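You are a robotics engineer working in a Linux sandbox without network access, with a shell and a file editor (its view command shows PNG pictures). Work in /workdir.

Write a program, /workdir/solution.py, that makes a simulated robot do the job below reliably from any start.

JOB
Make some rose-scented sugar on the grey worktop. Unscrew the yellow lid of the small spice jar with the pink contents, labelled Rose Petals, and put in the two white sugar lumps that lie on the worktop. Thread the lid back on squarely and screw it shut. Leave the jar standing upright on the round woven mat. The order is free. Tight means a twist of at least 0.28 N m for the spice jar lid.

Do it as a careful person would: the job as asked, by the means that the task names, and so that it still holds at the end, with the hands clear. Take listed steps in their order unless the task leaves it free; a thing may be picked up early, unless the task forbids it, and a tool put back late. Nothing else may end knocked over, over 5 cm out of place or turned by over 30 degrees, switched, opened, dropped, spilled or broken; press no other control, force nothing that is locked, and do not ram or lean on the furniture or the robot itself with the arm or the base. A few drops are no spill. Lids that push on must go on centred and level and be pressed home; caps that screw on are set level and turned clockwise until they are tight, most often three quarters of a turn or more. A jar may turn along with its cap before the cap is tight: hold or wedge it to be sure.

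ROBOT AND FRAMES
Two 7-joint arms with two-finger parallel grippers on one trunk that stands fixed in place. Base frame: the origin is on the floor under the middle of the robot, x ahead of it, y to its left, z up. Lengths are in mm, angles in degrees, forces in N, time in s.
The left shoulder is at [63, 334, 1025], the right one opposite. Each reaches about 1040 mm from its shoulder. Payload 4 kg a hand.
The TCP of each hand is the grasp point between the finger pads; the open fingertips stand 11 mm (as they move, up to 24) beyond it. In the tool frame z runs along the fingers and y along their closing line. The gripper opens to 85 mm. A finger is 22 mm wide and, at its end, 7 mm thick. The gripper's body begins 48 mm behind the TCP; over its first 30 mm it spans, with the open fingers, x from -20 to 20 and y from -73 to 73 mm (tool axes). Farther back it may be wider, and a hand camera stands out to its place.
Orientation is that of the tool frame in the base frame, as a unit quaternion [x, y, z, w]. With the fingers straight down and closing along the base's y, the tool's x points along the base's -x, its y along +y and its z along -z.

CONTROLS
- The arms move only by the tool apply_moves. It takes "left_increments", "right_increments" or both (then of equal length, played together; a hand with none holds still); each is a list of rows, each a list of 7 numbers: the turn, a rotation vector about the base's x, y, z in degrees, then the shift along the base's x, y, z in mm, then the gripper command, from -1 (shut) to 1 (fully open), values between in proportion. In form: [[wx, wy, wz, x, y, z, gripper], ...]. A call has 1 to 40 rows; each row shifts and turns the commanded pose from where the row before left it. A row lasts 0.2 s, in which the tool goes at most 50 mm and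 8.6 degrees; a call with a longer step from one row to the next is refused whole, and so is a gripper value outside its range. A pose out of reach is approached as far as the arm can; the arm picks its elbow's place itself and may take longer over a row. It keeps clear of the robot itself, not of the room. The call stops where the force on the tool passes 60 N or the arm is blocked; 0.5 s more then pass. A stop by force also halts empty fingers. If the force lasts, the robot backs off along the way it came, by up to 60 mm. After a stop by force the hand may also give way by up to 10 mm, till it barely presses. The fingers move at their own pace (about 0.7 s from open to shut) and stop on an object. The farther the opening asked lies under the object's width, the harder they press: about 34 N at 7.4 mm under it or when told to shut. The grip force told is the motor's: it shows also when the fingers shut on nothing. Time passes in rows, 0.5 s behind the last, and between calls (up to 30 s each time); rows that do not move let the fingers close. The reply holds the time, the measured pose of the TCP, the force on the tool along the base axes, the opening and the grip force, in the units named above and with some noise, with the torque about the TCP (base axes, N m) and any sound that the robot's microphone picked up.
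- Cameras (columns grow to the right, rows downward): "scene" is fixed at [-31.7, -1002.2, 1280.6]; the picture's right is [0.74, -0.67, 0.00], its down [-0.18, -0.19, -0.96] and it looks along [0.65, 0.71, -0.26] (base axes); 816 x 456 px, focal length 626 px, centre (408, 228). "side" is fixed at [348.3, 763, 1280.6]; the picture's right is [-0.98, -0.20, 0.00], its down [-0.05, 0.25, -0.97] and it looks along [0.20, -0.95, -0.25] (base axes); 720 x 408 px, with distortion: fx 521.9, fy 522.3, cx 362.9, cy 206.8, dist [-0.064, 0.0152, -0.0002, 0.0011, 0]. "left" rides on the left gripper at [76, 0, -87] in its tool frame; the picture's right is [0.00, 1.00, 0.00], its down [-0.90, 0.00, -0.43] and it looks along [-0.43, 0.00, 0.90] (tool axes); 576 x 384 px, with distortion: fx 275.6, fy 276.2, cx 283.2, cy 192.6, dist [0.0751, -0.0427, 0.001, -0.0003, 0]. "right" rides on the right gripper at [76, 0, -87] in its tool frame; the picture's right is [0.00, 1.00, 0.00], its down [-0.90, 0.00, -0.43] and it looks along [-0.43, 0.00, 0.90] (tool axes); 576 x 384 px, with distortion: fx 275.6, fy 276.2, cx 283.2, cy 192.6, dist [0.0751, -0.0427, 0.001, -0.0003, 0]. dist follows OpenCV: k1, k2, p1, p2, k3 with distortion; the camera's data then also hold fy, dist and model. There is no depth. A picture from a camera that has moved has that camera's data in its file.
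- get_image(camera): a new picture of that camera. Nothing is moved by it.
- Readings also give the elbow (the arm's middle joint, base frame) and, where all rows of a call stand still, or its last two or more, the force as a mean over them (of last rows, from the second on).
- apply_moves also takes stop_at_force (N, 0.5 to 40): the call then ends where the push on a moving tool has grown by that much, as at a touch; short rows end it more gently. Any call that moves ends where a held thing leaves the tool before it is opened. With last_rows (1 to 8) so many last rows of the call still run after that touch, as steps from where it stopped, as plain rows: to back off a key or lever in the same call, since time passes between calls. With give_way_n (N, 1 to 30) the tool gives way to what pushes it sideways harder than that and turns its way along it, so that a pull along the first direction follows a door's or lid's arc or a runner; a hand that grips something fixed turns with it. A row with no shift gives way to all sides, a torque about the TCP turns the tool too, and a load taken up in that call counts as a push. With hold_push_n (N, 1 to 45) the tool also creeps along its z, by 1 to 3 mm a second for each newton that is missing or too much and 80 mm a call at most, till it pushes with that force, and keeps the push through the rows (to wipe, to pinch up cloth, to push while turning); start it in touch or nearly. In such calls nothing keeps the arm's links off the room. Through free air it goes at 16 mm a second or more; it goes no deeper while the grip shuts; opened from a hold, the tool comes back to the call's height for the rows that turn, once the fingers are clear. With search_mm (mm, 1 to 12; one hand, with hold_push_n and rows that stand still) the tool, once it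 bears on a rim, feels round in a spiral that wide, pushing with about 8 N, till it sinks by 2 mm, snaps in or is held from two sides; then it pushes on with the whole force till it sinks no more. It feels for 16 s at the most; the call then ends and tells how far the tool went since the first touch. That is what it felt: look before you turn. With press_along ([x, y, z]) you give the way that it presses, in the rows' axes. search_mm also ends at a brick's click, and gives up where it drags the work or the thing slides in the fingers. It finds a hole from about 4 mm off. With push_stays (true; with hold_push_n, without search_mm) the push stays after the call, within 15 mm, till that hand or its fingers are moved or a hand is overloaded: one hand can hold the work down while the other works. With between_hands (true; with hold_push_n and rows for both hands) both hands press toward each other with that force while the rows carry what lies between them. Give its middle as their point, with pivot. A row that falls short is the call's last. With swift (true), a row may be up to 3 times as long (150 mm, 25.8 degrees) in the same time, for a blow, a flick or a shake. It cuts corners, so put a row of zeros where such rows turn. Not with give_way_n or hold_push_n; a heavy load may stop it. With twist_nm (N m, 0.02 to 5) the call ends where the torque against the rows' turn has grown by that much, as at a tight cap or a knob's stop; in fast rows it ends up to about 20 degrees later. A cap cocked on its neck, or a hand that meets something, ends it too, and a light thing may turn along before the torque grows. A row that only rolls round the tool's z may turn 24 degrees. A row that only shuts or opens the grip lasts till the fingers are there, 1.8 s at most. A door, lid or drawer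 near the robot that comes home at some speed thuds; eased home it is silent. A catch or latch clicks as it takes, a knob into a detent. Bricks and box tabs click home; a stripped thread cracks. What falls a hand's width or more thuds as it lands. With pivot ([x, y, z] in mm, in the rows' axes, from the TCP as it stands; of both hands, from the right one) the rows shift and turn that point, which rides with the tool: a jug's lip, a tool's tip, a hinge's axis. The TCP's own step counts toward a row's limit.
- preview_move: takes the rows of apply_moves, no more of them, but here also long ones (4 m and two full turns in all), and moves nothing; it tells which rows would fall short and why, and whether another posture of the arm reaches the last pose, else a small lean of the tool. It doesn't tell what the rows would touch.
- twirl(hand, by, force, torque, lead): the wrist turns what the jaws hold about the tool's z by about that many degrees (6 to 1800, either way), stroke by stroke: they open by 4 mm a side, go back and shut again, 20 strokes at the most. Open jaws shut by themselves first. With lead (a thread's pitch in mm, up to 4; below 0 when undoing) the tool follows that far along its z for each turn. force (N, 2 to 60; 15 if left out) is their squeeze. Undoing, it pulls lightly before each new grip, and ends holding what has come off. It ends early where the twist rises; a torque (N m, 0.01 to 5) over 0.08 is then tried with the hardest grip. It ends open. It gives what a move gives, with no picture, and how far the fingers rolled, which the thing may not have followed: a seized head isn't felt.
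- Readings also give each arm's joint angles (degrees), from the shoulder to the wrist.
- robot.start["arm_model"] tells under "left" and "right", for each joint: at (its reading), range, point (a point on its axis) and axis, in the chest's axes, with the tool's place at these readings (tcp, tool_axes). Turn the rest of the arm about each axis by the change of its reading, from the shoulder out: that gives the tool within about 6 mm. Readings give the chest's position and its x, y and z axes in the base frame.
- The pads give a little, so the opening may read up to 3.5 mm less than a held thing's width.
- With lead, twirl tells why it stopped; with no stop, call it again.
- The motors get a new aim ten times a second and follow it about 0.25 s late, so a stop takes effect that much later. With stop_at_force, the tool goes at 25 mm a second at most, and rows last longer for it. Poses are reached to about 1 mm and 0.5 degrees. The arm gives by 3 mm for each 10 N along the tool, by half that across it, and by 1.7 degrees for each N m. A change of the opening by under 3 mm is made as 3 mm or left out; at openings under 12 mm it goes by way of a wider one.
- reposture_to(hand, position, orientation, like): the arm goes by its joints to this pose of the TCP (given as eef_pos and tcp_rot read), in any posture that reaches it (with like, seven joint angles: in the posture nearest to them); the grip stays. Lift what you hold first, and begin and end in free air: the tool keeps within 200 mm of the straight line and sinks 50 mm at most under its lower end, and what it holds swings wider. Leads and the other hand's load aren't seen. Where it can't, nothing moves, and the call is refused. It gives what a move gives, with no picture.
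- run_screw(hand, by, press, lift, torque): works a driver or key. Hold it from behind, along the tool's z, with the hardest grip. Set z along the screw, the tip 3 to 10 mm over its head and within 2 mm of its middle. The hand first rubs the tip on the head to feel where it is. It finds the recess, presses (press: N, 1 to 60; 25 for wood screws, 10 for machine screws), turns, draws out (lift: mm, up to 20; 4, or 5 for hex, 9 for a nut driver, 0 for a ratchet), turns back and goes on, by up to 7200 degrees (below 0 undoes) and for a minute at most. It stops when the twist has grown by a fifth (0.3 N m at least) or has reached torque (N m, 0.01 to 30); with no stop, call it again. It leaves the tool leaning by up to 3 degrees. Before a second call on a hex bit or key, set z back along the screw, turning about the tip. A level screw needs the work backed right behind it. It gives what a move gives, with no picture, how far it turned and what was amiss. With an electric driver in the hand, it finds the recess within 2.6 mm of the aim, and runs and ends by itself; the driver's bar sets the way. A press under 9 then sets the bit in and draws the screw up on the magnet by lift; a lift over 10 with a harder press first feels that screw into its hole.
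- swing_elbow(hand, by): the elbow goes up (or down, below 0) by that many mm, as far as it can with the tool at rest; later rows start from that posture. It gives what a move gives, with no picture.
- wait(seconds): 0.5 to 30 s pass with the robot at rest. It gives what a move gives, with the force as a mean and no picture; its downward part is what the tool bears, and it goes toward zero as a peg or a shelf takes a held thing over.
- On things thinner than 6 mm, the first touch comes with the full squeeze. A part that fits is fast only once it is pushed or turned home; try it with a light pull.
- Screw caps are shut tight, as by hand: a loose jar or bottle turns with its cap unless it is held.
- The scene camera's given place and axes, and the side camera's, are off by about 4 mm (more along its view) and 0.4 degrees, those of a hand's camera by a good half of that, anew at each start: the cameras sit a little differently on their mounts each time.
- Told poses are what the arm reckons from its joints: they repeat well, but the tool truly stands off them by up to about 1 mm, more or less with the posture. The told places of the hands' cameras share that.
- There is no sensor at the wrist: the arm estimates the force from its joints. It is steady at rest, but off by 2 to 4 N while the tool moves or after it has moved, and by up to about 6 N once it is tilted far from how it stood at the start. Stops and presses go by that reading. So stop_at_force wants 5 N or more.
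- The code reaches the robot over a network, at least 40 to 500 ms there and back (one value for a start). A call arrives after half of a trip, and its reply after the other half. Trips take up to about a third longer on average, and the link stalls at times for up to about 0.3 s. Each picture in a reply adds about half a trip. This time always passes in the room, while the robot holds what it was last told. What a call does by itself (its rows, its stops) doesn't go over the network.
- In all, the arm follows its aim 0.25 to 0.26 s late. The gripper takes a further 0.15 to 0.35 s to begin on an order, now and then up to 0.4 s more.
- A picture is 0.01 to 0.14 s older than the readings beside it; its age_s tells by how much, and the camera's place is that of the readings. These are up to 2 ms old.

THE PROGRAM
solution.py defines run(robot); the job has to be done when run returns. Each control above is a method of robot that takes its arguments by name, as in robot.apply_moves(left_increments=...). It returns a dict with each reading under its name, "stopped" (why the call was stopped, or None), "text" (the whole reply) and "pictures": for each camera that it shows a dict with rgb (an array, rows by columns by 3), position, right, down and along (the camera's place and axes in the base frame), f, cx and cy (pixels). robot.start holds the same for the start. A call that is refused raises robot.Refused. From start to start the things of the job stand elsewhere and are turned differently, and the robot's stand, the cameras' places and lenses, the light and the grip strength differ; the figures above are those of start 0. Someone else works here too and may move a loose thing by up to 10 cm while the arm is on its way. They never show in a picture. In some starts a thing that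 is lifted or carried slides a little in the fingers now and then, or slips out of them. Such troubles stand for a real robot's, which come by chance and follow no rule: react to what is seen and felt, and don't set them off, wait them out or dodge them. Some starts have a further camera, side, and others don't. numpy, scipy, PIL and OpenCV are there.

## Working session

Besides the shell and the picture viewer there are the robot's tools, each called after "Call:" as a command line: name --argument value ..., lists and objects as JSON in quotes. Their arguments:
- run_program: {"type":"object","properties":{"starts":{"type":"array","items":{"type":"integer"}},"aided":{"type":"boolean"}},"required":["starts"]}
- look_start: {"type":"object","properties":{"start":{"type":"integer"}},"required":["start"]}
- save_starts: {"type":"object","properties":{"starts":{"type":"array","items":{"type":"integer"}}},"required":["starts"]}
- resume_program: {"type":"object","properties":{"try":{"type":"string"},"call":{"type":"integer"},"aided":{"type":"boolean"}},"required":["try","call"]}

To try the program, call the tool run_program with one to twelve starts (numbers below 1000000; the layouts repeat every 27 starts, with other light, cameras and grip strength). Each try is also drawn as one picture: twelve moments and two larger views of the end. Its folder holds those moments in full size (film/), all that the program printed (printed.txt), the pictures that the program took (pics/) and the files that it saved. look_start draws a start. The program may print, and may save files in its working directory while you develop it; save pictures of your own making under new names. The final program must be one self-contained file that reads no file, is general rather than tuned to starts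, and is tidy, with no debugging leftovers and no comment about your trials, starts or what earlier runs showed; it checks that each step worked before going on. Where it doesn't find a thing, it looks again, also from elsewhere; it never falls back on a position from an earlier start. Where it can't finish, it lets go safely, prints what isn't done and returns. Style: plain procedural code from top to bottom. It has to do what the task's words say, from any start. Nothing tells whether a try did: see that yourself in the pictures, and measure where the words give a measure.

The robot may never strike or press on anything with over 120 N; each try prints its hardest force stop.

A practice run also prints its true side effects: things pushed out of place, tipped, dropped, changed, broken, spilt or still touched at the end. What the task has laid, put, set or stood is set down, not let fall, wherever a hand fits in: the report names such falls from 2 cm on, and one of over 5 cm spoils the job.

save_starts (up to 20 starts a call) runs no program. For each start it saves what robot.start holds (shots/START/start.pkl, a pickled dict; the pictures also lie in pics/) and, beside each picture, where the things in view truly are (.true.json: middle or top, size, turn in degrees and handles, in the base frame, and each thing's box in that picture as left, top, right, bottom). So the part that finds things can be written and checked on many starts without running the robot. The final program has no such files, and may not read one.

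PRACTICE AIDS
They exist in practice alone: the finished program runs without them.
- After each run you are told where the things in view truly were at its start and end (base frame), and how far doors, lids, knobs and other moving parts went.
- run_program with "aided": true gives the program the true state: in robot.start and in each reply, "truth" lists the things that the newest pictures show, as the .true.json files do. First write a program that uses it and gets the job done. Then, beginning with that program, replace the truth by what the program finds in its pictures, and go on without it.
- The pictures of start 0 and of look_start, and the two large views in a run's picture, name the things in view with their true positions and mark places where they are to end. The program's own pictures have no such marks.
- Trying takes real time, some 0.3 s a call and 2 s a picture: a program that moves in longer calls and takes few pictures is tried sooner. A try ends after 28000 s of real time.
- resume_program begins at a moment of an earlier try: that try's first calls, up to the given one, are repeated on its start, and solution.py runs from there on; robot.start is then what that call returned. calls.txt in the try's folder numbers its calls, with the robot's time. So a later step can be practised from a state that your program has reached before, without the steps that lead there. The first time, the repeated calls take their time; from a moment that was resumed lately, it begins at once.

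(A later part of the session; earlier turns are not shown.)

View /workdir/dev/t.png

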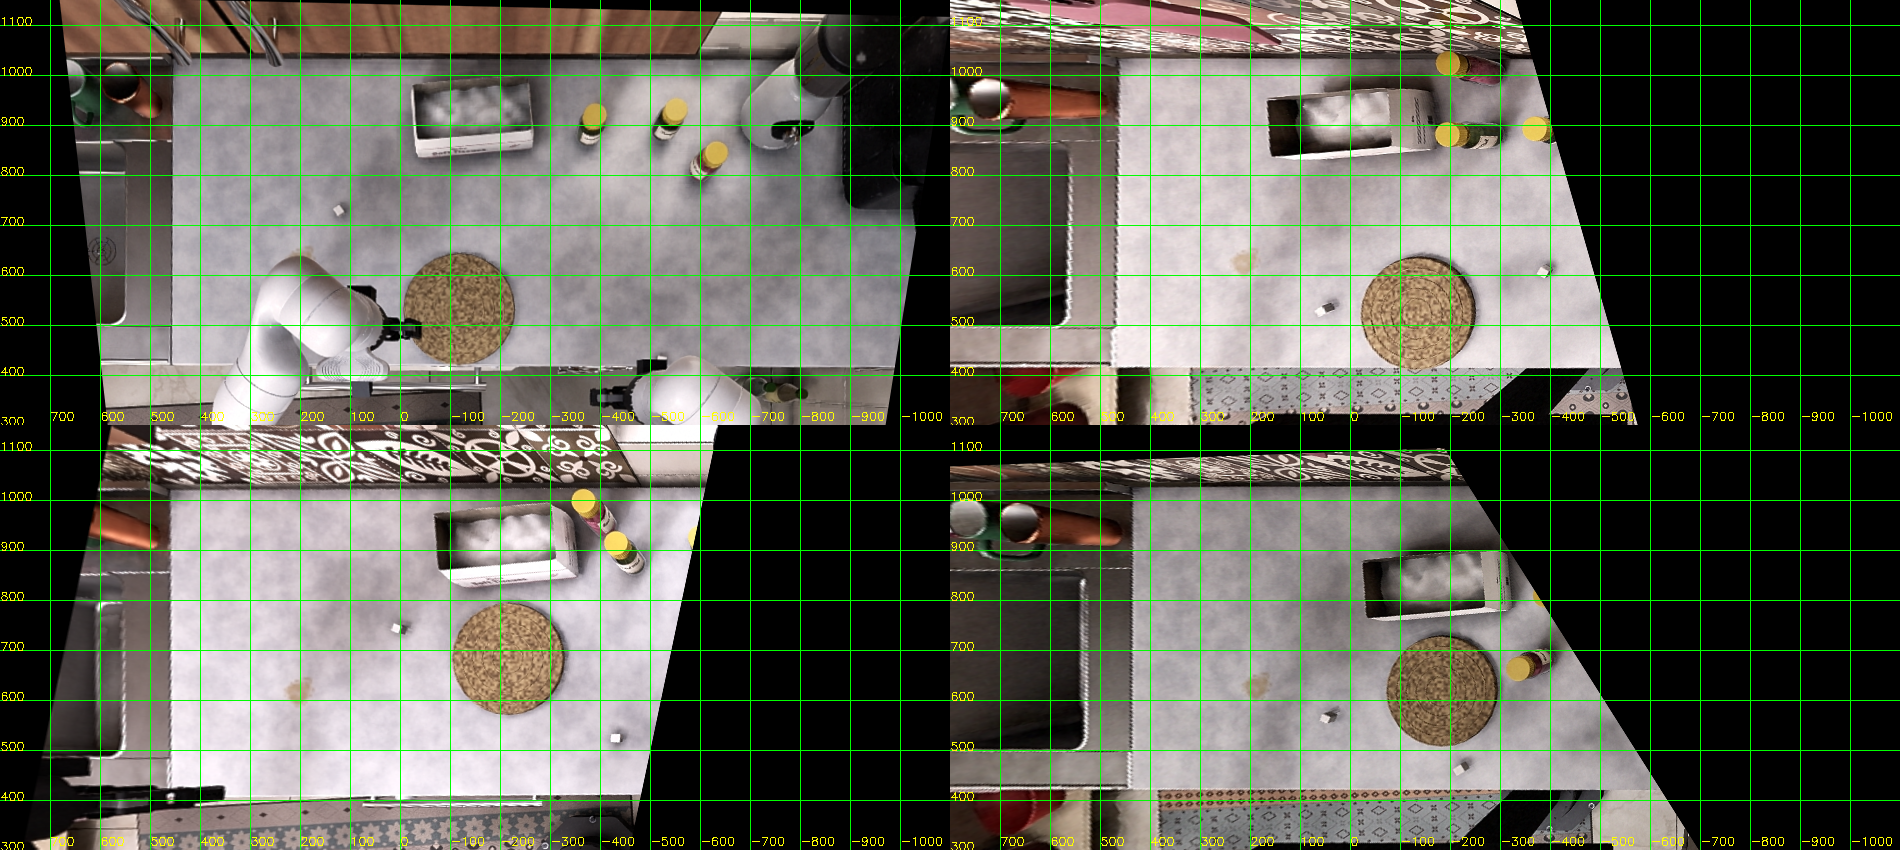

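View /workdir/dev/t2.png

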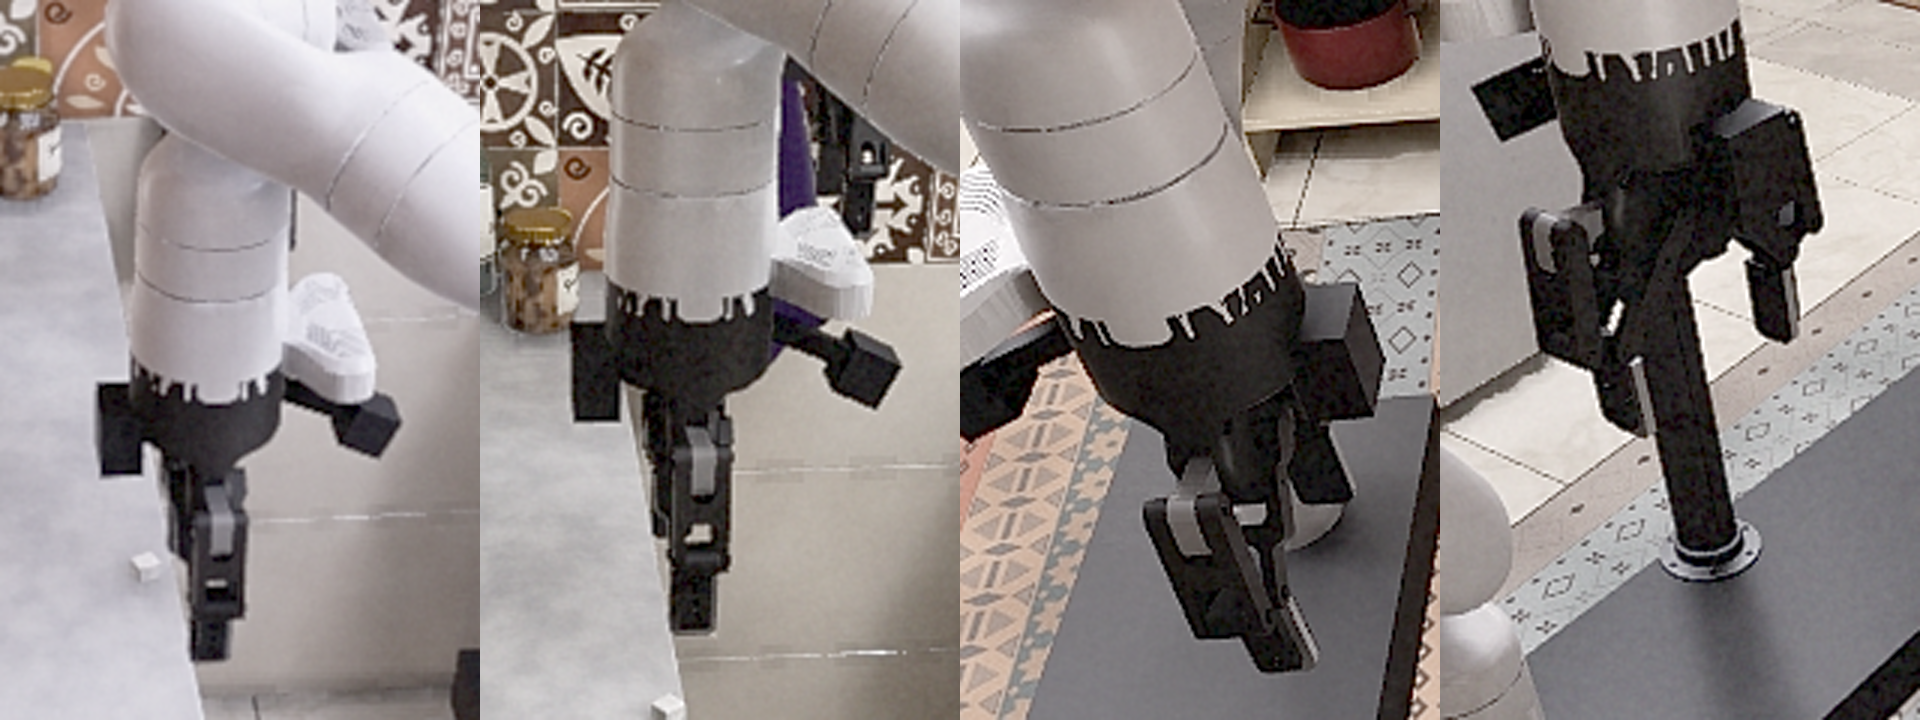

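```bash
cd /workdir; cat > dev/base0.py <<'E'
import numpy as np, cv2, time
from scipy.spatial.transform import Rotation as Rot
S={'grip':{'left':1.0,'right':1.0}}
def pose(h):
    r=S['r']; return np.array(r[h+'_eef_pos'],float),Rot.from_quat(r[h+'_tcp_rot'])
def ori(yaw,tilt,roll=0):
    return Rot.from_euler('ZYX',[yaw,-tilt,180],degrees=True)*Rot.from_euler('z',roll,degrees=True)
def gcmd(w): return float(np.clip(w/42.5-1,-1,1))
def show(tag,h):
    r=S['r']; p,R=pose(h)
    print(tag,h,'t',r['time'],p,np.round(R.as_euler('ZYX',degrees=True),1),'F',r[h+'_force'],'T',r[h+'_wrist_torque'],'w',r[h+'_width'],r[h+'_gripper_force'],'q',r[h+'_joint angles'],'el',r[h+'_elbow'],'STOP:',r['stopped'],{k:v for k,v in r.items() if k not in S['keys']})
def call(name,h,**k):
    S['r']=getattr(S['robot'],name)(**k); show(name,h); return S['r']
def rows(h,rw,**k): return call('apply_moves',h,**{h+'_increments':[[float(x) for x in r] for r in rw]},**k)
def go(h,p,R=None,w=None,step=40,ang=8,hold=0,**k):
    p0,R0=pose(h)
    if w is not None: S['grip'][h]=gcmd(w)
    rv=np.zeros(3) if R is None else (R*R0.inv()).as_rotvec(degrees=True); d=np.array(p)-p0
    n=int(max(1,np.ceil(np.linalg.norm(d)/step),np.ceil(np.linalg.norm(rv)/ang)))
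    return rows(h,[[*(rv/n),*(d/n),S['grip'][h]]]*n+[[0]*6+[S['grip'][h]]]*hold,**k)
def grip(h,w):
    S['grip'][h]=gcmd(w); return rows(h,[[0]*6+[S['grip'][h]]]*3)
def roll(h,deg,step=22,**k):
    p,R=pose(h); n=int(np.ceil(abs(deg)/step)); z=R.as_matrix()[:,2]
    return rows(h,[[*(z*deg/n),0,0,0,S['grip'][h]]]*n,**k)
def init(robot):
    S['robot']=robot; S['r']=robot.start; S['keys']=set(robot.start)|{'truth'}
E
cat dev/base0.py > solution.py; cat >> solution.py <<'E'
def run(robot):
    init(robot)
    print(robot.start['truth']); print([a for a in dir(robot) if not a.startswith('_')])
    for h in('left','right'):
        q7=S['r'][h+'_joint angles'][6]; m=robot.start['arm_model'][h]
        sg=np.sign(np.dot(m['axis'][6],m['tool_axes'][2]))
        t=time.time()
        roll(h,-sg*np.sign(q7)*180); print(time.time()-t, list(S['r']['pictures']))
    print(S['r']['text'])
    go('left',[520,200,1180],ori(0,45))
    go('right',[520,-380,1180],ori(0,45))
    robot.get_image(camera='left');r=robot.get_image(camera='right');print(r.keys(),r['text'])
    J=np.array([608,-345,0.])
    go('right',J+[-40,0,1030],ori(0,50),w=70)
    robot.get_image(camera='right')
    go('right',J+[-60,0,960],ori(0,70),w=85)
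    robot.get_image(camera='right')
    go('right',J+[-60,0,1040],ori(0,30),w=70)
    go('right',J+[0,0,1020],ori(0,0),w=70)
    robot.get_image(camera='right')
    go('left',[577,143,960],ori(-20,0),w=50)
    robot.get_image(camera='left')
    go('left',[560,0,1150],ori(-80,90),w=85)
    go('left',[590,-150,1060],ori(-90,100),w=85)
    robot.get_image(camera='left')
    roll('right',90)
    robot.get_image(camera='left')
    grip('right',42)
    robot.get_image(camera='left')
E
```

```text
(no output)
```

Call:
run_program --starts '[24]' --aided true

```text
start 24: the program ran to its end; ended at 35 s after 22 calls; force stops 0; side effects: none; picture: runs/004_start24/film.png
truly, at the start (base frame, mm): spice jar middle [608.0, -345.0, 935.0], turned 83.0 degrees; woven table mat middle [584.0, -180.0, 894.0], turned 6.0 degrees; sugar lump middle [689.0, -409.0, 897.0], turned 116.0 degrees; sugar lump middle [577.0, 143.0, 897.0], turned -112.0 degrees; spice jar lid middle [608.0, -345.0, 976.0], turned 83.0 degrees; dishwasher program dial middle [408.0, 90.0, 772.0], turned to 0.0 degrees (shut 0.0, open 240.0); dishwasher power button middle [417.0, 150.0, 766.0], slid to -0.0 (shut 0.0, open 2.0); dishwasher start button middle [417.0, -190.0, 766.0], slid to -0.0 (shut 0.0, open 2.0)
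truly, at the end (base frame, mm): spice jar middle [608.0, -345.0, 935.0], turned 83.0 degrees; woven table mat middle [584.0, -180.0, 894.0], turned 6.0 degrees; sugar lump middle [689.0, -409.0, 897.0], turned 116.0 degrees; sugar lump middle [577.0, 143.0, 897.0], turned -112.0 degrees; spice jar lid middle [608.0, -345.0, 976.0], turned 83.0 degrees; spice jar lid middle [808.0, -430.0, 976.0], turned -69.0 degrees; spice jar middle [808.0, -430.0, 935.0], turned -69.0 degrees; tissue box middle [828.0, -200.0, 926.0], turned -85.0 degrees; spice jar lid middle [818.0, -580.0, 976.0], turned -81.0 degrees; spice jar middle [818.0, -580.0, 935.0], turned -81.0 degrees; dishwasher program dial middle [408.0, 90.0, 772.0], turned to 0.0 degrees (shut 0.0, open 240.0); heart-shaped trivet middle [1000.0, -190.0, 1209.0], turned -90.0 degrees
truly, parts that move: dishwasher program dial turns from 0 (shut) to 240 (open) degrees: 0 at the start, 0 to 0 on the way, 0 at the end; dishwasher power button slides from 0 (shut) to 2 (open) mm: -0 at the start, -0 to -0 on the way, -0 at the end; dishwasher start button slides from 0 (shut) to 2 (open) mm: -0 at the start, -0 to -0 on the way, -0 at the end
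, approached as far as the arm can': 'row 3 (row 3: joint 4 at its end (1 is at the shoulder); short by 23.0 mm and 6.0 degrees)', "right joints allow a turn about the tool's z of": [280.0, -160.0]}
apply_moves right t 20.5 [ 547.8 -344.2 1039.8] [  0.2 -29.9 179.8] F [0.2, -1.2, -0.7] T [0.17, -0.07, 0.06] w 69.9 0.1 q [-55.8, 53.5, -109.0, 107.1, -104.4, -79.2, 119.3] el [237.2, -614.9, 1280.0] STOP: None {"right joints allow a turn about the tool's z of": [350.0, -60.0]}
apply_moves right t 21.9 [ 607.9 -345.8 1019.5] [ 0.000e+00  1.000e-01 -1.799e+02] F [1.3, -1.6, 0.9] T [0.26, 0.1, 0.1] w 69.9 0.0 q [-30.6, 59.6, -91.5, 62.1, -116.9, -104.9, 144.5] el [363.9, -524.0, 1243.0] STOP: None {"right joints allow a turn about the tool's z of": [350.0, -30.0]}
apply_moves left t 24.6 [576.8 142.9 958.6] [-20.   -0.  179.9] F [-0.8, 0.3, -2.1] T [-0.2, -0.02, -0.07] w 50.4 0.1 q [33.4, 37.6, 25.6, 71.8, -16.0, 74.1, 11.9] el [278.9, 192.0, 1357.1] STOP: None {"left joints allow a turn about the tool's z of": [210.0, -210.0]}
solution.py:14: UserWarning: Gimbal lock detected. Setting third angle to zero since it is not possible to uniquely determine all angles.
  def rows(h,rw,**k): return call('apply_moves',h,**{h+'_increments':[[float(x) for x in r] for r in rw]},**k)
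apply_moves left t 28.4 [5.6020e+02 7.0000e-01 1.1514e+03] [100.6 -90.    0. ] F [1.9, -1.1, -4.9] T [-1.12, 0.24, -0.32] w 85.1 0.0 q [-19.4, 37.9, -34.1, 102.6, -90.3, 62.6, 139.0] el [299.0, 420.8, 1358.9] STOP: None {"left joints allow a turn about the tool's z of": [30.0, -310.0]}
apply_moves left t 30.2 [ 589.3 -150.7 1059.6] [ 91.  -80.   -1.6] F [0.1, -1.7, -5.9] T [-1.5, 0.18, 0.03] w 85.1 0.0 q [-0.2, 64.6, -35.2, 80.6, -89.4, 64.0, 146.3] el [437.8, 337.9, 1209.0] STOP: None {"left joints allow a turn about the tool's z of": [30.0, -320.0]}
apply_moves right t 32.5 [ 608.2 -346.2 1019.8] [ -90.4   -0.2 -179.7] F [1.0, -0.6, -0.5] T [0.12, 0.02, -0.02] w 69.9 0.0 q [-26.7, 44.8, -58.1, 62.8, -143.1, -89.4, 67.3] el [316.9, -469.1, 1327.0] STOP: None {"right joints allow a turn about the tool's z of": [260.0, -120.0]}
apply_moves right t 34.4 [ 608.2 -346.1 1019.9] [-9.020e+01 -1.000e-01 -1.798e+02] F [0.7, -0.8, -0.4] T [0.19, 0.0, -0.02] w 42.0 0.0 q [-26.7, 44.8, -58.1, 62.7, -143.0, -89.5, 67.5] el [317.7, -468.9, 1327.1] STOP: None {'left_mean force': [0.94, -1.17, -5.9], 'right_mean force': [0.83, -0.72, -0.47], "right joints allow a turn about the tool's z of": [260.0, -120.0]}
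```

```bash
cd /workdir/runs/004_start24; ls . pics; cut -c1-900 printed.txt | head -70; cat calls.txt | cut -c1-200
```

```text
.:
calls.txt
film
film.png
pics
printed.txt
solution.py

pics:
000_left.json
000_left.png
000_right.json
000_right.png
000_scene.json
000_scene.png
000_side.json
000_side.png
006_left.json
006_left.png
007_right.json
007_right.png
010_right.json
010_right.png
012_right.json
012_right.png
016_right.json
016_right.png
018_left.json
018_left.png
022_left.json
022_left.png
024_left.json
024_left.png
027_left.json
027_left.png
[{'name': 'spice jar', 'centre': [608.0, -345.0, 935.0], 'size': [50.0, 50.0, 90.0], 'yaw': 83.0, 'tilt': 0, 'foot_top_z': [890.0, 980.0]}, {'name': 'woven table mat', 'centre': [584.0, -180.0, 894.0], 'size': [224.0, 224.0, 8.0], 'yaw': 6.0, 'tilt': 0, 'foot_top_z': [890.0, 898.0]}, {'name': 'sugar lump', 'centre': [689.0, -409.0, 897.0], 'size': [19.0, 17.0, 15.0], 'yaw': 116.0, 'tilt': 0, 'foot_top_z': [890.0, 905.0]}, {'name': 'sugar lump', 'centre': [577.0, 143.0, 897.0], 'size': [17.0, 16.0, 15.0], 'yaw': -112.0, 'tilt': 0, 'foot_top_z': [890.0, 905.0]}, {'name': 'spice jar lid', 'centre': [608.0, -345.0, 976.0], 'size': [42.0, 42.0, 15.0], 'yaw': 83.0, 'tilt': 0, 'foot_top_z': [968.0, 983.0]}, {'name': 'dishwasher program dial', 'centre': [408.0, 90.0, 772.0], 'handles': [[405.0, 90.0, 772.0]], 'moves': 'turns', 'axis': [1.0, 0.0, 0.0], 'pivot': [419.0, 90.0, 772.0], 'now': 0.0, '
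['Refused', 'start']
apply_moves left t 3.7 [ 459.2   22.2 1171.5] [ 1.000e-01 -1.000e-01  1.799e+02] F [1.3, 0.5, -0.7] T [-0.06, 0.28, 0.0] w 85.1 0.0 q [53.3, 30.0, 36.2, 46.5, -18.1, 107.5, -26.7] el [193.1, 162.9, 1387.1] STOP: None {"left joints allow a turn about the tool's z of": [220.0, -160.0]}
6.225611209869385 []
apply_moves right t 7.2 [ 337.  -312.5 1170.3] [-1.000e-01  2.000e-01 -1.799e+02] F [-0.4, 1.2, -1.0] T [-0.07, -0.17, 0.02] w 85.1 0.0 q [-0.8, -4.5, -3.6, 88.0, -0.4, 96.7, -3.0] el [27.0, -335.0, 1444.0] STOP: None {"right joints allow a turn about the tool's z of": [170.0, -180.0]}
5.463956117630005 []
time: 7.2
left_eef_pos: [459.2, 22.4, 1171.2]
left_tcp_rot: [1.0, 0.0, 0.001, 0.001]
left_force: [0.4, 0.6, 0.2]
left_wrist_torque: [-0.1, 0.15, -0.03]
left_width: 85.1
left_gripper_force: 0.1
left_joint angles: [53.3, 30.0, 36.1, 46.5, -18.0, 107.5, -26.6]
left_elbow: [193.1, 162.9, 1387.1]
right_eef_pos: [337.0, -312.5, 1170.3]
right_tcp_rot: [1.0, -0.001, -0.002, -0.001]
right_force: [-0.4, 1.2, -1.0]
right_wrist_torque: [-0.07, -0.17, 0.02]
right_width: 85.1
right_gripper_force: 0.0
right_joint angles: [-0.8, -4.5, -3.6, 88.0, -0.4, 96.7, -3.0]
right_elbow: [27.0, -335.0, 1444.0]
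right joints allow a turn about the tool's z of: [170.0, -180.0]
chest position: [-0.1, -0.1, 1024.8]
chest axes: [[1.0, 0.0, 0.0], [0.0, 1.0, 0.0], [0.0, 0.0, 1.0]]
apply_moves left t 9.1 [ 519.9  198.9 1179.7] [ 1.000e-01 -4.480e+01 -1.799e+02] F [0.0, -1.8, -1.1] T [0.29, 0.02, 0.02] w 85.1 0.0 q [66.6, -7.0, 33.6, 103.9, 36.2, 47.4, -48.6] el [47.0, 377.1, 1443.0] STOP: None {"left joints allow a turn about the tool's z of": [250.0, -130.0]}
apply_moves right t 10.9 [ 520.1 -380.  1180.2] [  0.3 -44.8 179.9] F [-0.2, 1.1, 0.3] T [-0.01, 0.03, -0.06] w 85.1 0.1 q [-3.1, -9.1, 7.4, 106.4, -10.5, 38.9, 16.7] el [-6.0, -332.1, 1440.0] STOP: None {"right joints allow a turn about the tool's z of": [240.0, -230.0]}
dict_keys(['stopped', 'text', 'taken', 'truth', 'pictures']) taken
apply_moves right t 14.4 [ 567.5 -345.1 1030. ] [  -0.2  -50.4 -179.9] F [-0.3, -0.6, 0.5] T [0.1, 0.06, 0.1] w 70.5 0.0 q [-30.2, 7.3, -29.5, 127.1, -23.8, -4.2, 26.9] el [99.9, -361.1, 1443.0] STOP: None {"right joints allow a turn about the tool's z of": [270.0, -230.0]}
apply_moves right t 16.4 [ 555.1 -345.1  982.7] [  -0.4  -63.8 -179.7] F [0.4, -0.1, 0.7] T [0.05, 0.25, -0.09] w 85.1 0.0 q [-40.8, 27.3, -48.0, 144.9, -15.7, -51.1, 26.2] el [198.1, -459.0, 1400.9] STOP: None {'right hand out of reach, approached as far as the arm can': 'row 3 (row 3: joint 4 at its end (1 is at the shoulder); short by 23.0 mm and 6.0 degrees)', "right joints allow a turn about the tool's z of": [280.0, -160.0]}
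apply_moves right t 20.5 [ 547.8 -344.2 1039.8] [  0.2 -29.9 179.8] F [0.2, -1.2, -0.7] T [0.17, -0.07, 0.06] w 69.9 0.1 q [-55.8, 53.5, -109.0, 107.1, -104.4, -79.2, 119.3] el [237.2, -614.9, 1280.0] STOP: None {"right joints allow a turn about the tool's z of": [350.0, -60.0]}
apply_moves right t 21.9 [ 607.9 -345.8 1019.5] [ 0.000e+00  1.000e-01 -1.799e+02] F [1.3, -1.6, 0.9] T [0.26, 0.1, 0.1] w 69.9 0.0 q [-30.6, 59.6, -91.5, 62.1, -116.9, -104.9, 144.5] el [363.9, -524.0, 1243.0] STOP: None {"right joints allow a turn about the tool's z of": [350.0, -30.0]}
apply_moves left t 24.6 [576.8 142.9 958.6] [-20.   -0.  179.9] F [-0.8, 0.3, -2.1] T [-0.2, -0.02, -0.07] w 50.4 0.1 q [33.4, 37.6, 25.6, 71.8, -16.0, 74.1, 11.9] el [278.9, 192.0, 1357.1] STOP: None {"left joints allow a turn about the tool's z of": [210.0, -210.0]}
solution.py:14: UserWarning: Gimbal lock detected. Setting third angle to zero since it is not possible to uniquely determine all angles.
  def rows(h,rw,**k): return call('apply_moves',h,**{h+'_increments':[[float(x) for x in r] for r in rw]},**k)
apply_moves left t 28.4 [5.6020e+02 7.0000e-01 1.1514e+03] [100.6 -90.    0. ] F [1.9, -1.1, -4.9] T [-1.12, 0.24, -0.32] w 85.1 0.0 q [-19.4, 37.9, -34.1, 102.6, -90.3, 62.6, 139.0] el [299.0, 420.8, 1358.9] STOP: None {"left joints allow a turn about the tool's z of": [30.0, -310.0]}
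apply_moves left t 30.2 [ 589.3 -150.7 1059.6] [ 91.  -80.   -1.6] F [0.1, -1.7, -5.9] T [-1.5, 0.18, 0.03] w 85.1 0.0 q [-0.2, 64.6, -35.2, 80.6, -89.4, 64.0, 146.3] el [437.8, 337.9, 1209.0] STOP: None {"left joints allow a turn about the tool's z of": [30.0, -320.0]}
apply_moves right t 32.5 [ 608.2 -346.2 1019.8] [ -90.4   -0.2 -179.7] F [1.0, -0.6, -0.5] T [0.12, 0.02, -0.02] w 69.9 0.0 q [-26.7, 44.8, -58.1, 62.8, -143.1, -89.4, 67.3] el [316.9, -469.1, 1327.0] STOP: None {"right joints allow a turn about the tool's z of": [260.0, -120.0]}
apply_moves right t 34.4 [ 608.2 -346.1 1019.9] [-9.020e+01 -1.000e-01 -1.798e+02] F [0.7, -0.8, -0.4] T [0.19, 0.0, -0.02] w 42.0 0.0 q [-26.7, 44.8, -58.1, 62.7, -143.0, -89.5, 67.5] el [317.7, -468.9, 1327.1] STOP: None {'left_mean force': [0.94, -1.17, -5.9], 'right_mean force': [0.83, -0.72, -0.47], "right joints allow a turn about the tool's z of": [260.0, -120.0]}
1 3.7 s apply_moves
2 7.2 s apply_moves
3 9.1 s apply_moves
4 10.9 s apply_moves
5 11.1 s get_image
6 11.3 s get_image
7 14.4 s apply_moves
8 14.5 s get_image
9 16.4 s apply_moves
10 16.5 s get_image
11 20.5 s apply_moves
12 21.9 s apply_moves
13 22.1 s get_image
14 24.6 s apply_moves
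15 24.8 s get_image
16 28.4 s apply_moves
17 30.2 s apply_moves
18 30.4 s get_image
19 32.5 s apply_moves
20 32.7 s get_image
21 34.4 s apply_moves
22 34.5 s get_image
```

View /workdir/runs/004_start24/film.png

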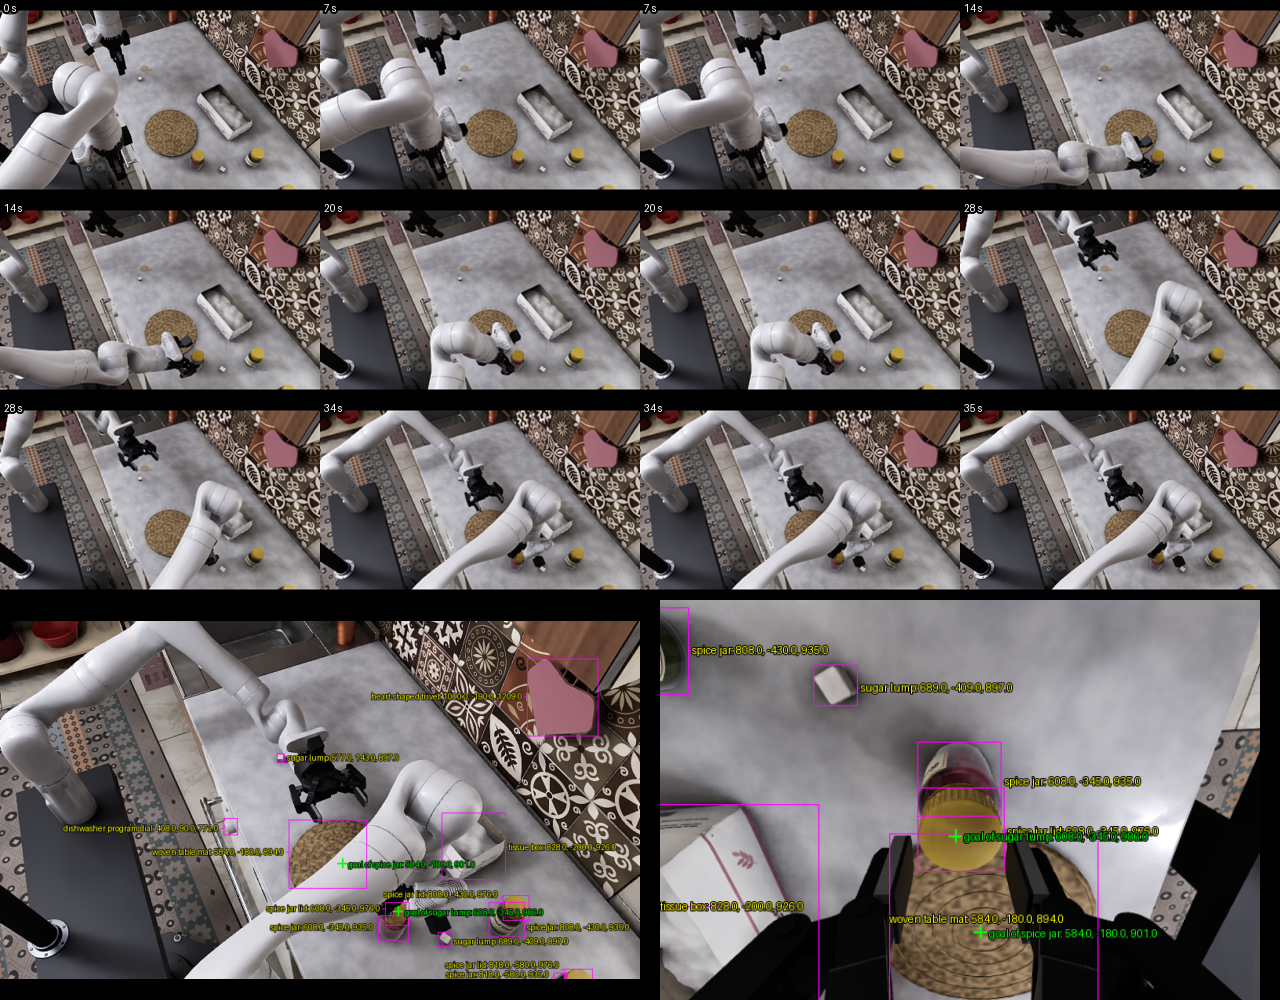

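```bash
cd /workdir; cat > dev/sheet.py <<'E'
import sys,glob,cv2,numpy as np,os
def sheet(fs,out='/workdir/dev/t.png',cols=3,sc=1):
    ims=[]
    for f in fs:
        im=cv2.resize(cv2.imread(f),(int(576*sc),int(384*sc)),interpolation=cv2.INTER_AREA); cv2.putText(im,os.path.basename(f)[:-4],(3,14),0,.5,(0,255,0),1); ims.append(im)
    while len(ims)%cols: ims.append(ims[0]*0)
    cv2.imwrite(out,np.vstack([np.hstack(ims[i:i+cols]) for i in range(0,len(ims),cols)]))
if __name__=='__main__':
    fs=[f for f in sorted(glob.glob(sys.argv[1]+'/pics/*.png')) if '000_' not in f]
    a=int(sys.argv[2]) if len(sys.argv)>2 else 0; b=int(sys.argv[3]) if len(sys.argv)>3 else 999
    print(len(fs)); fs=fs[a:b]; n=len(fs)
    cols=3 if n<=9 else 4 if n<=16 else 6
    sheet(fs,cols=cols,sc=3/cols)
E
python3 dev/sheet.py runs/004_start24
```

```text
9
```

View /workdir/dev/t.png

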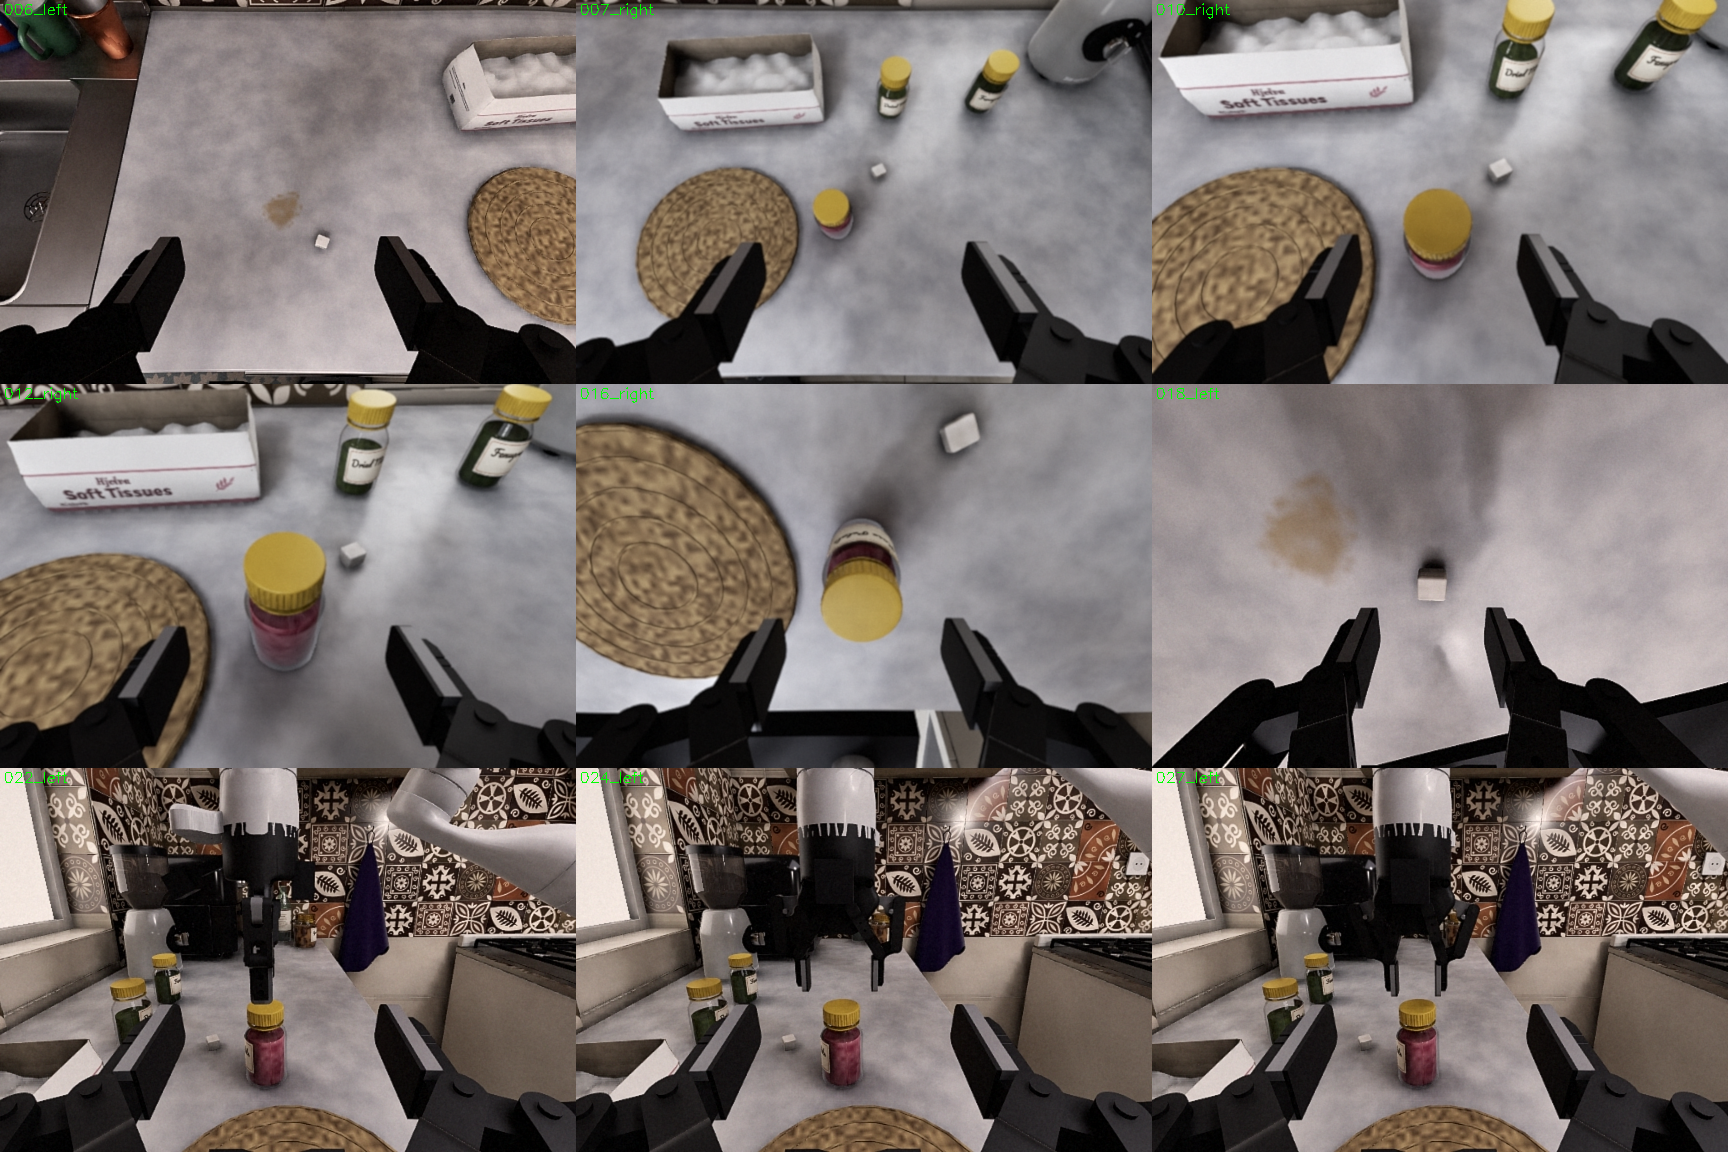

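```bash
cd /workdir; cat >> dev/base0.py <<'E'
def tr(cam='scene',names=('spice jar','spice jar lid','sugar lump')):
    r=S['robot'].get_image(camera=cam)
    print('   TRUTH',[(t['name'],t['centre'],t['yaw'],t['tilt']) for t in r['truth'] if t['name'] in names and t['centre'][0]<800])
    return r['truth']
def flip(robot):
    k={}
    for h in('left','right'):
        q7=S['r'][h+'_joint angles'][6]; m=robot.start['arm_model'][h]
        sg=np.sign(np.dot(m['axis'][6],m['tool_axes'][2]))
        k[h+'_increments']=[[0,0,float(sg*np.sign(q7)*22.5),0,0,0,1]]*8
    call('apply_moves','right',**k)
np.set_printoptions(suppress=True,precision=1)
E
cat dev/base0.py > solution.py; cat >> solution.py <<'E'
def run(robot):
    init(robot); flip(robot)
    J=np.array([608,-345,0.]); yaw=-51
    u=np.array([np.cos(np.radians(yaw)),np.sin(np.radians(yaw)),0])
    go('left',J-80*u+[0,0,1000],ori(yaw,70),w=85)
    go('left',J-80*u+[0,0,944],ori(yaw,76))
    go('left',J-8*u+[0,0,944],ori(yaw,76),step=20)
    grip('left',0); tr('left')
    go('right',J+[0,0,1050],ori(yaw,0),w=60)
    go('right',J+[0,0,991],ori(yaw,0),w=60,step=15,hold=2)
    tr('left');tr('right');tr('side')
    print(robot.preview_move(right_increments=[[0,0,20,0,0,0,0.3]]*9)['text'])
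    print(robot.preview_move(right_increments=[[0,0,-20,0,0,0,0.3]]*9)['text'])
    grip('right',0); show('','left')
    r=call('twirl','right',hand='right',by=-720,force=40,torque=1.0,lead=-3); print(r['text'])
    tr('left')
    p,R=pose('right')
    go('right',p+[0,0,30],stop_at_force=10)
    tr('left');tr('right')
E
```

```text
(no output)
```

Call:
run_program --starts '[24]' --aided true

```text
start 24: the program ran to its end; ended at 51 s after 19 calls; force stops 0; side effects: spice is still touched; spice/cap is still touched; picture: runs/005_start24/film.png
truly, at the start (base frame, mm): spice jar middle [608.0, -345.0, 935.0], turned 83.0 degrees; woven table mat middle [584.0, -180.0, 894.0], turned 6.0 degrees; sugar lump middle [689.0, -409.0, 897.0], turned 116.0 degrees; sugar lump middle [577.0, 143.0, 897.0], turned -112.0 degrees; spice jar lid middle [608.0, -345.0, 976.0], turned 83.0 degrees; dishwasher program dial middle [408.0, 90.0, 772.0], turned to 0.0 degrees (shut 0.0, open 240.0); dishwasher power button middle [417.0, 150.0, 766.0], slid to -0.0 (shut 0.0, open 2.0); dishwasher start button middle [417.0, -190.0, 766.0], slid to -0.0 (shut 0.0, open 2.0)
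truly, at the end (base frame, mm): spice jar middle [608.0, -345.0, 935.0], turned 83.0 degrees; woven table mat middle [584.0, -180.0, 894.0], turned 6.0 degrees; sugar lump middle [689.0, -409.0, 897.0], turned 116.0 degrees; sugar lump middle [577.0, 143.0, 897.0], turned -112.0 degrees; spice jar lid middle [608.0, -345.0, 1015.0], turned 133.0 degrees; spice jar lid middle [808.0, -430.0, 976.0], turned -69.0 degrees; spice jar middle [808.0, -430.0, 935.0], turned -69.0 degrees; tissue box middle [828.0, -200.0, 926.0], turned -85.0 degrees; spice jar lid middle [818.0, -580.0, 976.0], turned -81.0 degrees; spice jar middle [818.0, -580.0, 935.0], turned -81.0 degrees
truly, parts that move: dishwasher program dial turns from 0 (shut) to 240 (open) degrees: 0 at the start, 0 to 0 on the way, 0 at the end; dishwasher power button slides from 0 (shut) to 2 (open) mm: -0 at the start, -0 to -0 on the way, -0 at the end; dishwasher start button slides from 0 (shut) to 2 (open) mm: -0 at the start, -0 to -0 on the way, -0 at the end; cutlery drawer slides from 0 (shut) to 368 (open) mm: 0 at the start, 0 to 0 on the way, 0 at the end
370.0] STOP: None {'left_mean force': [-1.02, -0.68, -2.79], 'right_mean force': [-0.66, 0.05, -0.36], "right joints allow a turn about the tool's z of": [160.0, -250.0]}
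 left t 20.8 [ 602.4 -338.5  944.8] [-50.8 -75.9 179.7] F [-1.0, -0.5, -2.7] T [-0.51, -0.18, 0.05] w 48.1 40.0 q [46.8, 57.2, -7.1, 81.4, -1.7, -34.3, 7.2] el [305.9, 76.0, 1252.9] STOP: None {'left_mean force': [-1.02, -0.68, -2.79], 'right_mean force': [-0.66, 0.05, -0.36], "right joints allow a turn about the tool's z of": [160.0, -250.0]}
twirl right t 48.8 [ 607.4 -345.  1000.3] [179.1   0.1 180. ] F [0.4, 0.4, -0.1] T [-0.02, -0.07, -0.04] w 41.6 39.9 q [-23.3, 41.7, -45.8, 65.5, 28.6, 83.4, 161.4] el [311.0, -446.0, 1342.2] STOP: it has come off its thread and is still held {'fingers rolled': -410.0, 'strokes': 3}
time: 48.8
left_eef_pos: [602.3, -338.7, 944.8]
left_tcp_rot: [0.713, -0.339, 0.555, 0.264]
left_force: [0.5, -1.2, -1.9]
left_wrist_torque: [-0.47, -0.01, -0.07]
left_width: 48.1
left_gripper_force: 39.5
left_joint angles: [47.1, 57.2, -6.9, 81.4, -2.3, -34.3, 7.4]
left_elbow: [305.3, 75.0, 1252.9]
right_eef_pos: [607.4, -345.0, 1000.3]
right_tcp_rot: [0.008, 1.0, 0.0, 0.001]
right_force: [0.4, 0.4, -0.1]
right_wrist_torque: [-0.02, -0.07, -0.04]
right_width: 41.6
right_gripper_force: 39.9
right_joint angles: [-23.3, 41.7, -45.8, 65.5, 28.6, 83.4, 161.4]
right_elbow: [311.0, -446.0, 1342.2]
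chest position: [-0.1, -0.1, 1024.8]
chest axes: [[1.0, 0.0, 0.0], [0.0, 1.0, 0.0], [0.0, 0.0, 1.0]]
fingers rolled: -410.0
strokes: 3
stopped: it has come off its thread and is still held
   TRUTH [('spice jar', [608.0, -345.0, 935.0], 83.0, 0), ('sugar lump', [689.0, -409.0, 897.0], 116.0, 0), ('sugar lump', [577.0, 143.0, 897.0], -112.0, 0), ('spice jar lid', [608.0, -345.0, 985.0], 133.0, 1)]
apply_moves right t 50.9 [ 607.5 -344.7 1030.9] [179.1   0.1 180. ] F [0.0, 1.0, -0.8] T [-0.06, 0.02, -0.05] w 41.6 40.3 q [-22.5, 40.7, -46.0, 61.1, 28.0, 88.1, 162.5] el [306.9, -440.0, 1346.9] STOP: None {"right joints allow a turn about the tool's z of": [360.0, -20.0]}
   TRUTH [('spice jar', [608.0, -345.0, 935.0], 83.0, 0), ('sugar lump', [689.0, -409.0, 897.0], 116.0, 0), ('sugar lump', [577.0, 143.0, 897.0], -112.0, 0), ('spice jar lid', [608.0, -345.0, 1015.0], 133.0, 1)]
   TRUTH [('spice jar', [608.0, -345.0, 935.0], 83.0, 0), ('sugar lump', [689.0, -409.0, 897.0], 116.0, 0), ('sugar lump', [577.0, 143.0, 897.0], -112.0, 0), ('spice jar lid', [608.0, -345.0, 1015.0], 133.0, 1)]
```

```bash
cd /workdir; cut -c1-330 runs/005_start24/printed.txt | head -24; python3 dev/sheet.py runs/005_start24
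```

```text
apply_moves right t 3.7 [ 337.  -312.2 1170.3] [ -0.2  -0.  179.9] F [0.2, -1.1, 0.7] T [0.25, -0.1, 0.04] w 85.1 0.1 q [-1.6, -4.6, -4.6, 88.1, -0.2, 96.5, -3.2] el [24.8, -333.9, 1444.0] STOP: None {"left joints allow a turn about the tool's z of": [220.0, -160.0], "right joints allow a turn about the tool's z of": [170.0, -18
apply_moves left t 7.5 [ 557.4 -283.4 1000.3] [ -51.2  -70.  -179.5] F [0.6, -2.1, -2.7] T [-0.3, -0.03, 0.05] w 85.1 0.0 q [47.6, 42.7, -5.4, 94.3, -4.6, -27.0, 7.4] el [256.0, 123.0, 1333.9] STOP: None {"left joints allow a turn about the tool's z of": [350.0, -350.0]}
apply_moves left t 9.5 [ 557.7 -283.1  945. ] [ -51.9  -76.2 -179.4] F [0.4, -2.0, -5.4] T [-0.71, -0.21, -0.03] w 85.1 0.1 q [45.8, 51.7, -7.6, 97.8, -1.1, -45.5, 6.9] el [294.0, 98.3, 1286.1] STOP: None {"left joints allow a turn about the tool's z of": [320.0, -330.0]}
apply_moves left t 10.9 [ 602.3 -339.   943.8] [-51.  -75.8 179.8] F [-0.3, -1.1, -3.0] T [-0.52, -0.17, 0.05] w 85.1 0.1 q [46.8, 57.3, -7.1, 81.3, -1.7, -34.2, 7.3] el [305.9, 76.0, 1252.9] STOP: None {"left joints allow a turn about the tool's z of": [350.0, -350.0]}
apply_moves left t 13.2 [ 602.4 -338.5  944.8] [-50.9 -75.8 179.9] F [0.1, -0.6, -2.7] T [-0.49, -0.13, -0.04] w 48.1 40.0 q [46.8, 57.2, -7.1, 81.4, -1.7, -34.3, 7.2] el [305.9, 76.0, 1252.9] STOP: None {'left_mean force': [0.05, -0.5, -2.73], 'right_mean force': [0.15, -0.68, 0.75], "left joints allow a turn about the tool's z
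   TRUTH [('spice jar', [608.0, -345.0, 935.0], 83.0, 0), ('sugar lump', [689.0, -409.0, 897.0], 116.0, 0), ('sugar lump', [577.0, 143.0, 897.0], -112.0, 0), ('spice jar lid', [608.0, -345.0, 976.0], 83.0, 0)]
apply_moves right t 15.7 [ 608.4 -345.2 1050.2] [-51.1  -0.  179.9] F [-0.9, 0.6, -0.4] T [-0.03, -0.2, -0.05] w 60.4 0.0 q [0.3, 33.9, 4.2, 58.7, -2.3, 87.6, -47.8] el [294.8, -334.1, 1374.1] STOP: None {"right joints allow a turn about the tool's z of": [140.0, -250.0]}
apply_moves right t 17.5 [ 607.5 -345.3  991.1] [ -50.9   -0.1 -180. ] F [-0.6, 0.0, -0.5] T [0.12, -0.16, -0.02] w 60.4 0.1 q [0.5, 34.8, 4.1, 67.9, -2.3, 77.2, -47.5] el [301.2, -332.9, 1370.0] STOP: None {'left_mean force': [-1.06, -0.71, -2.8], 'right_mean force': [-0.53, 0.13, -0.59], "right joints allow a turn about the to
   TRUTH [('spice jar', [608.0, -345.0, 935.0], 83.0, 0), ('sugar lump', [689.0, -409.0, 897.0], 116.0, 0), ('sugar lump', [577.0, 143.0, 897.0], -112.0, 0), ('spice jar lid', [608.0, -345.0, 976.0], 83.0, 0)]
   TRUTH [('spice jar', [608.0, -345.0, 935.0], 83.0, 0), ('sugar lump', [689.0, -409.0, 897.0], 116.0, 0), ('sugar lump', [577.0, 143.0, 897.0], -112.0, 0), ('spice jar lid', [608.0, -345.0, 976.0], 83.0, 0)]
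   TRUTH [('spice jar', [608.0, -345.0, 935.0], 83.0, 0), ('sugar lump', [689.0, -409.0, 897.0], 116.0, 0), ('sugar lump', [577.0, 143.0, 897.0], -112.0, 0), ('spice jar lid', [608.0, -345.0, 976.0], 83.0, 0)]
every row is in reach
right hand would fall short: row 9 (row 9: joint 6, 7 at its end (1 is at the shoulder); short by 2.0 mm and 9.0 degrees; another posture of the arm reaches the last pose)
apply_moves right t 20.8 [ 607.6 -345.3  991.3] [ -50.9   -0.1 -180. ] F [-0.6, 0.2, -0.3] T [0.11, -0.17, 0.0] w 41.6 40.0 q [0.5, 34.8, 4.1, 67.9, -2.3, 77.3, -47.5] el [301.2, -332.9, 1370.0] STOP: None {'left_mean force': [-1.02, -0.68, -2.79], 'right_mean force': [-0.66, 0.05, -0.36], "right joints allow a turn about the to
 left t 20.8 [ 602.4 -338.5  944.8] [-50.8 -75.9 179.7] F [-1.0, -0.5, -2.7] T [-0.51, -0.18, 0.05] w 48.1 40.0 q [46.8, 57.2, -7.1, 81.4, -1.7, -34.3, 7.2] el [305.9, 76.0, 1252.9] STOP: None {'left_mean force': [-1.02, -0.68, -2.79], 'right_mean force': [-0.66, 0.05, -0.36], "right joints allow a turn about the tool's z of": [
twirl right t 48.8 [ 607.4 -345.  1000.3] [179.1   0.1 180. ] F [0.4, 0.4, -0.1] T [-0.02, -0.07, -0.04] w 41.6 39.9 q [-23.3, 41.7, -45.8, 65.5, 28.6, 83.4, 161.4] el [311.0, -446.0, 1342.2] STOP: it has come off its thread and is still held {'fingers rolled': -410.0, 'strokes': 3}
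time: 48.8
left_eef_pos: [602.3, -338.7, 944.8]
left_tcp_rot: [0.713, -0.339, 0.555, 0.264]
left_force: [0.5, -1.2, -1.9]
left_wrist_torque: [-0.47, -0.01, -0.07]
left_width: 48.1
left_gripper_force: 39.5
left_joint angles: [47.1, 57.2, -6.9, 81.4, -2.3, -34.3, 7.4]
7
```

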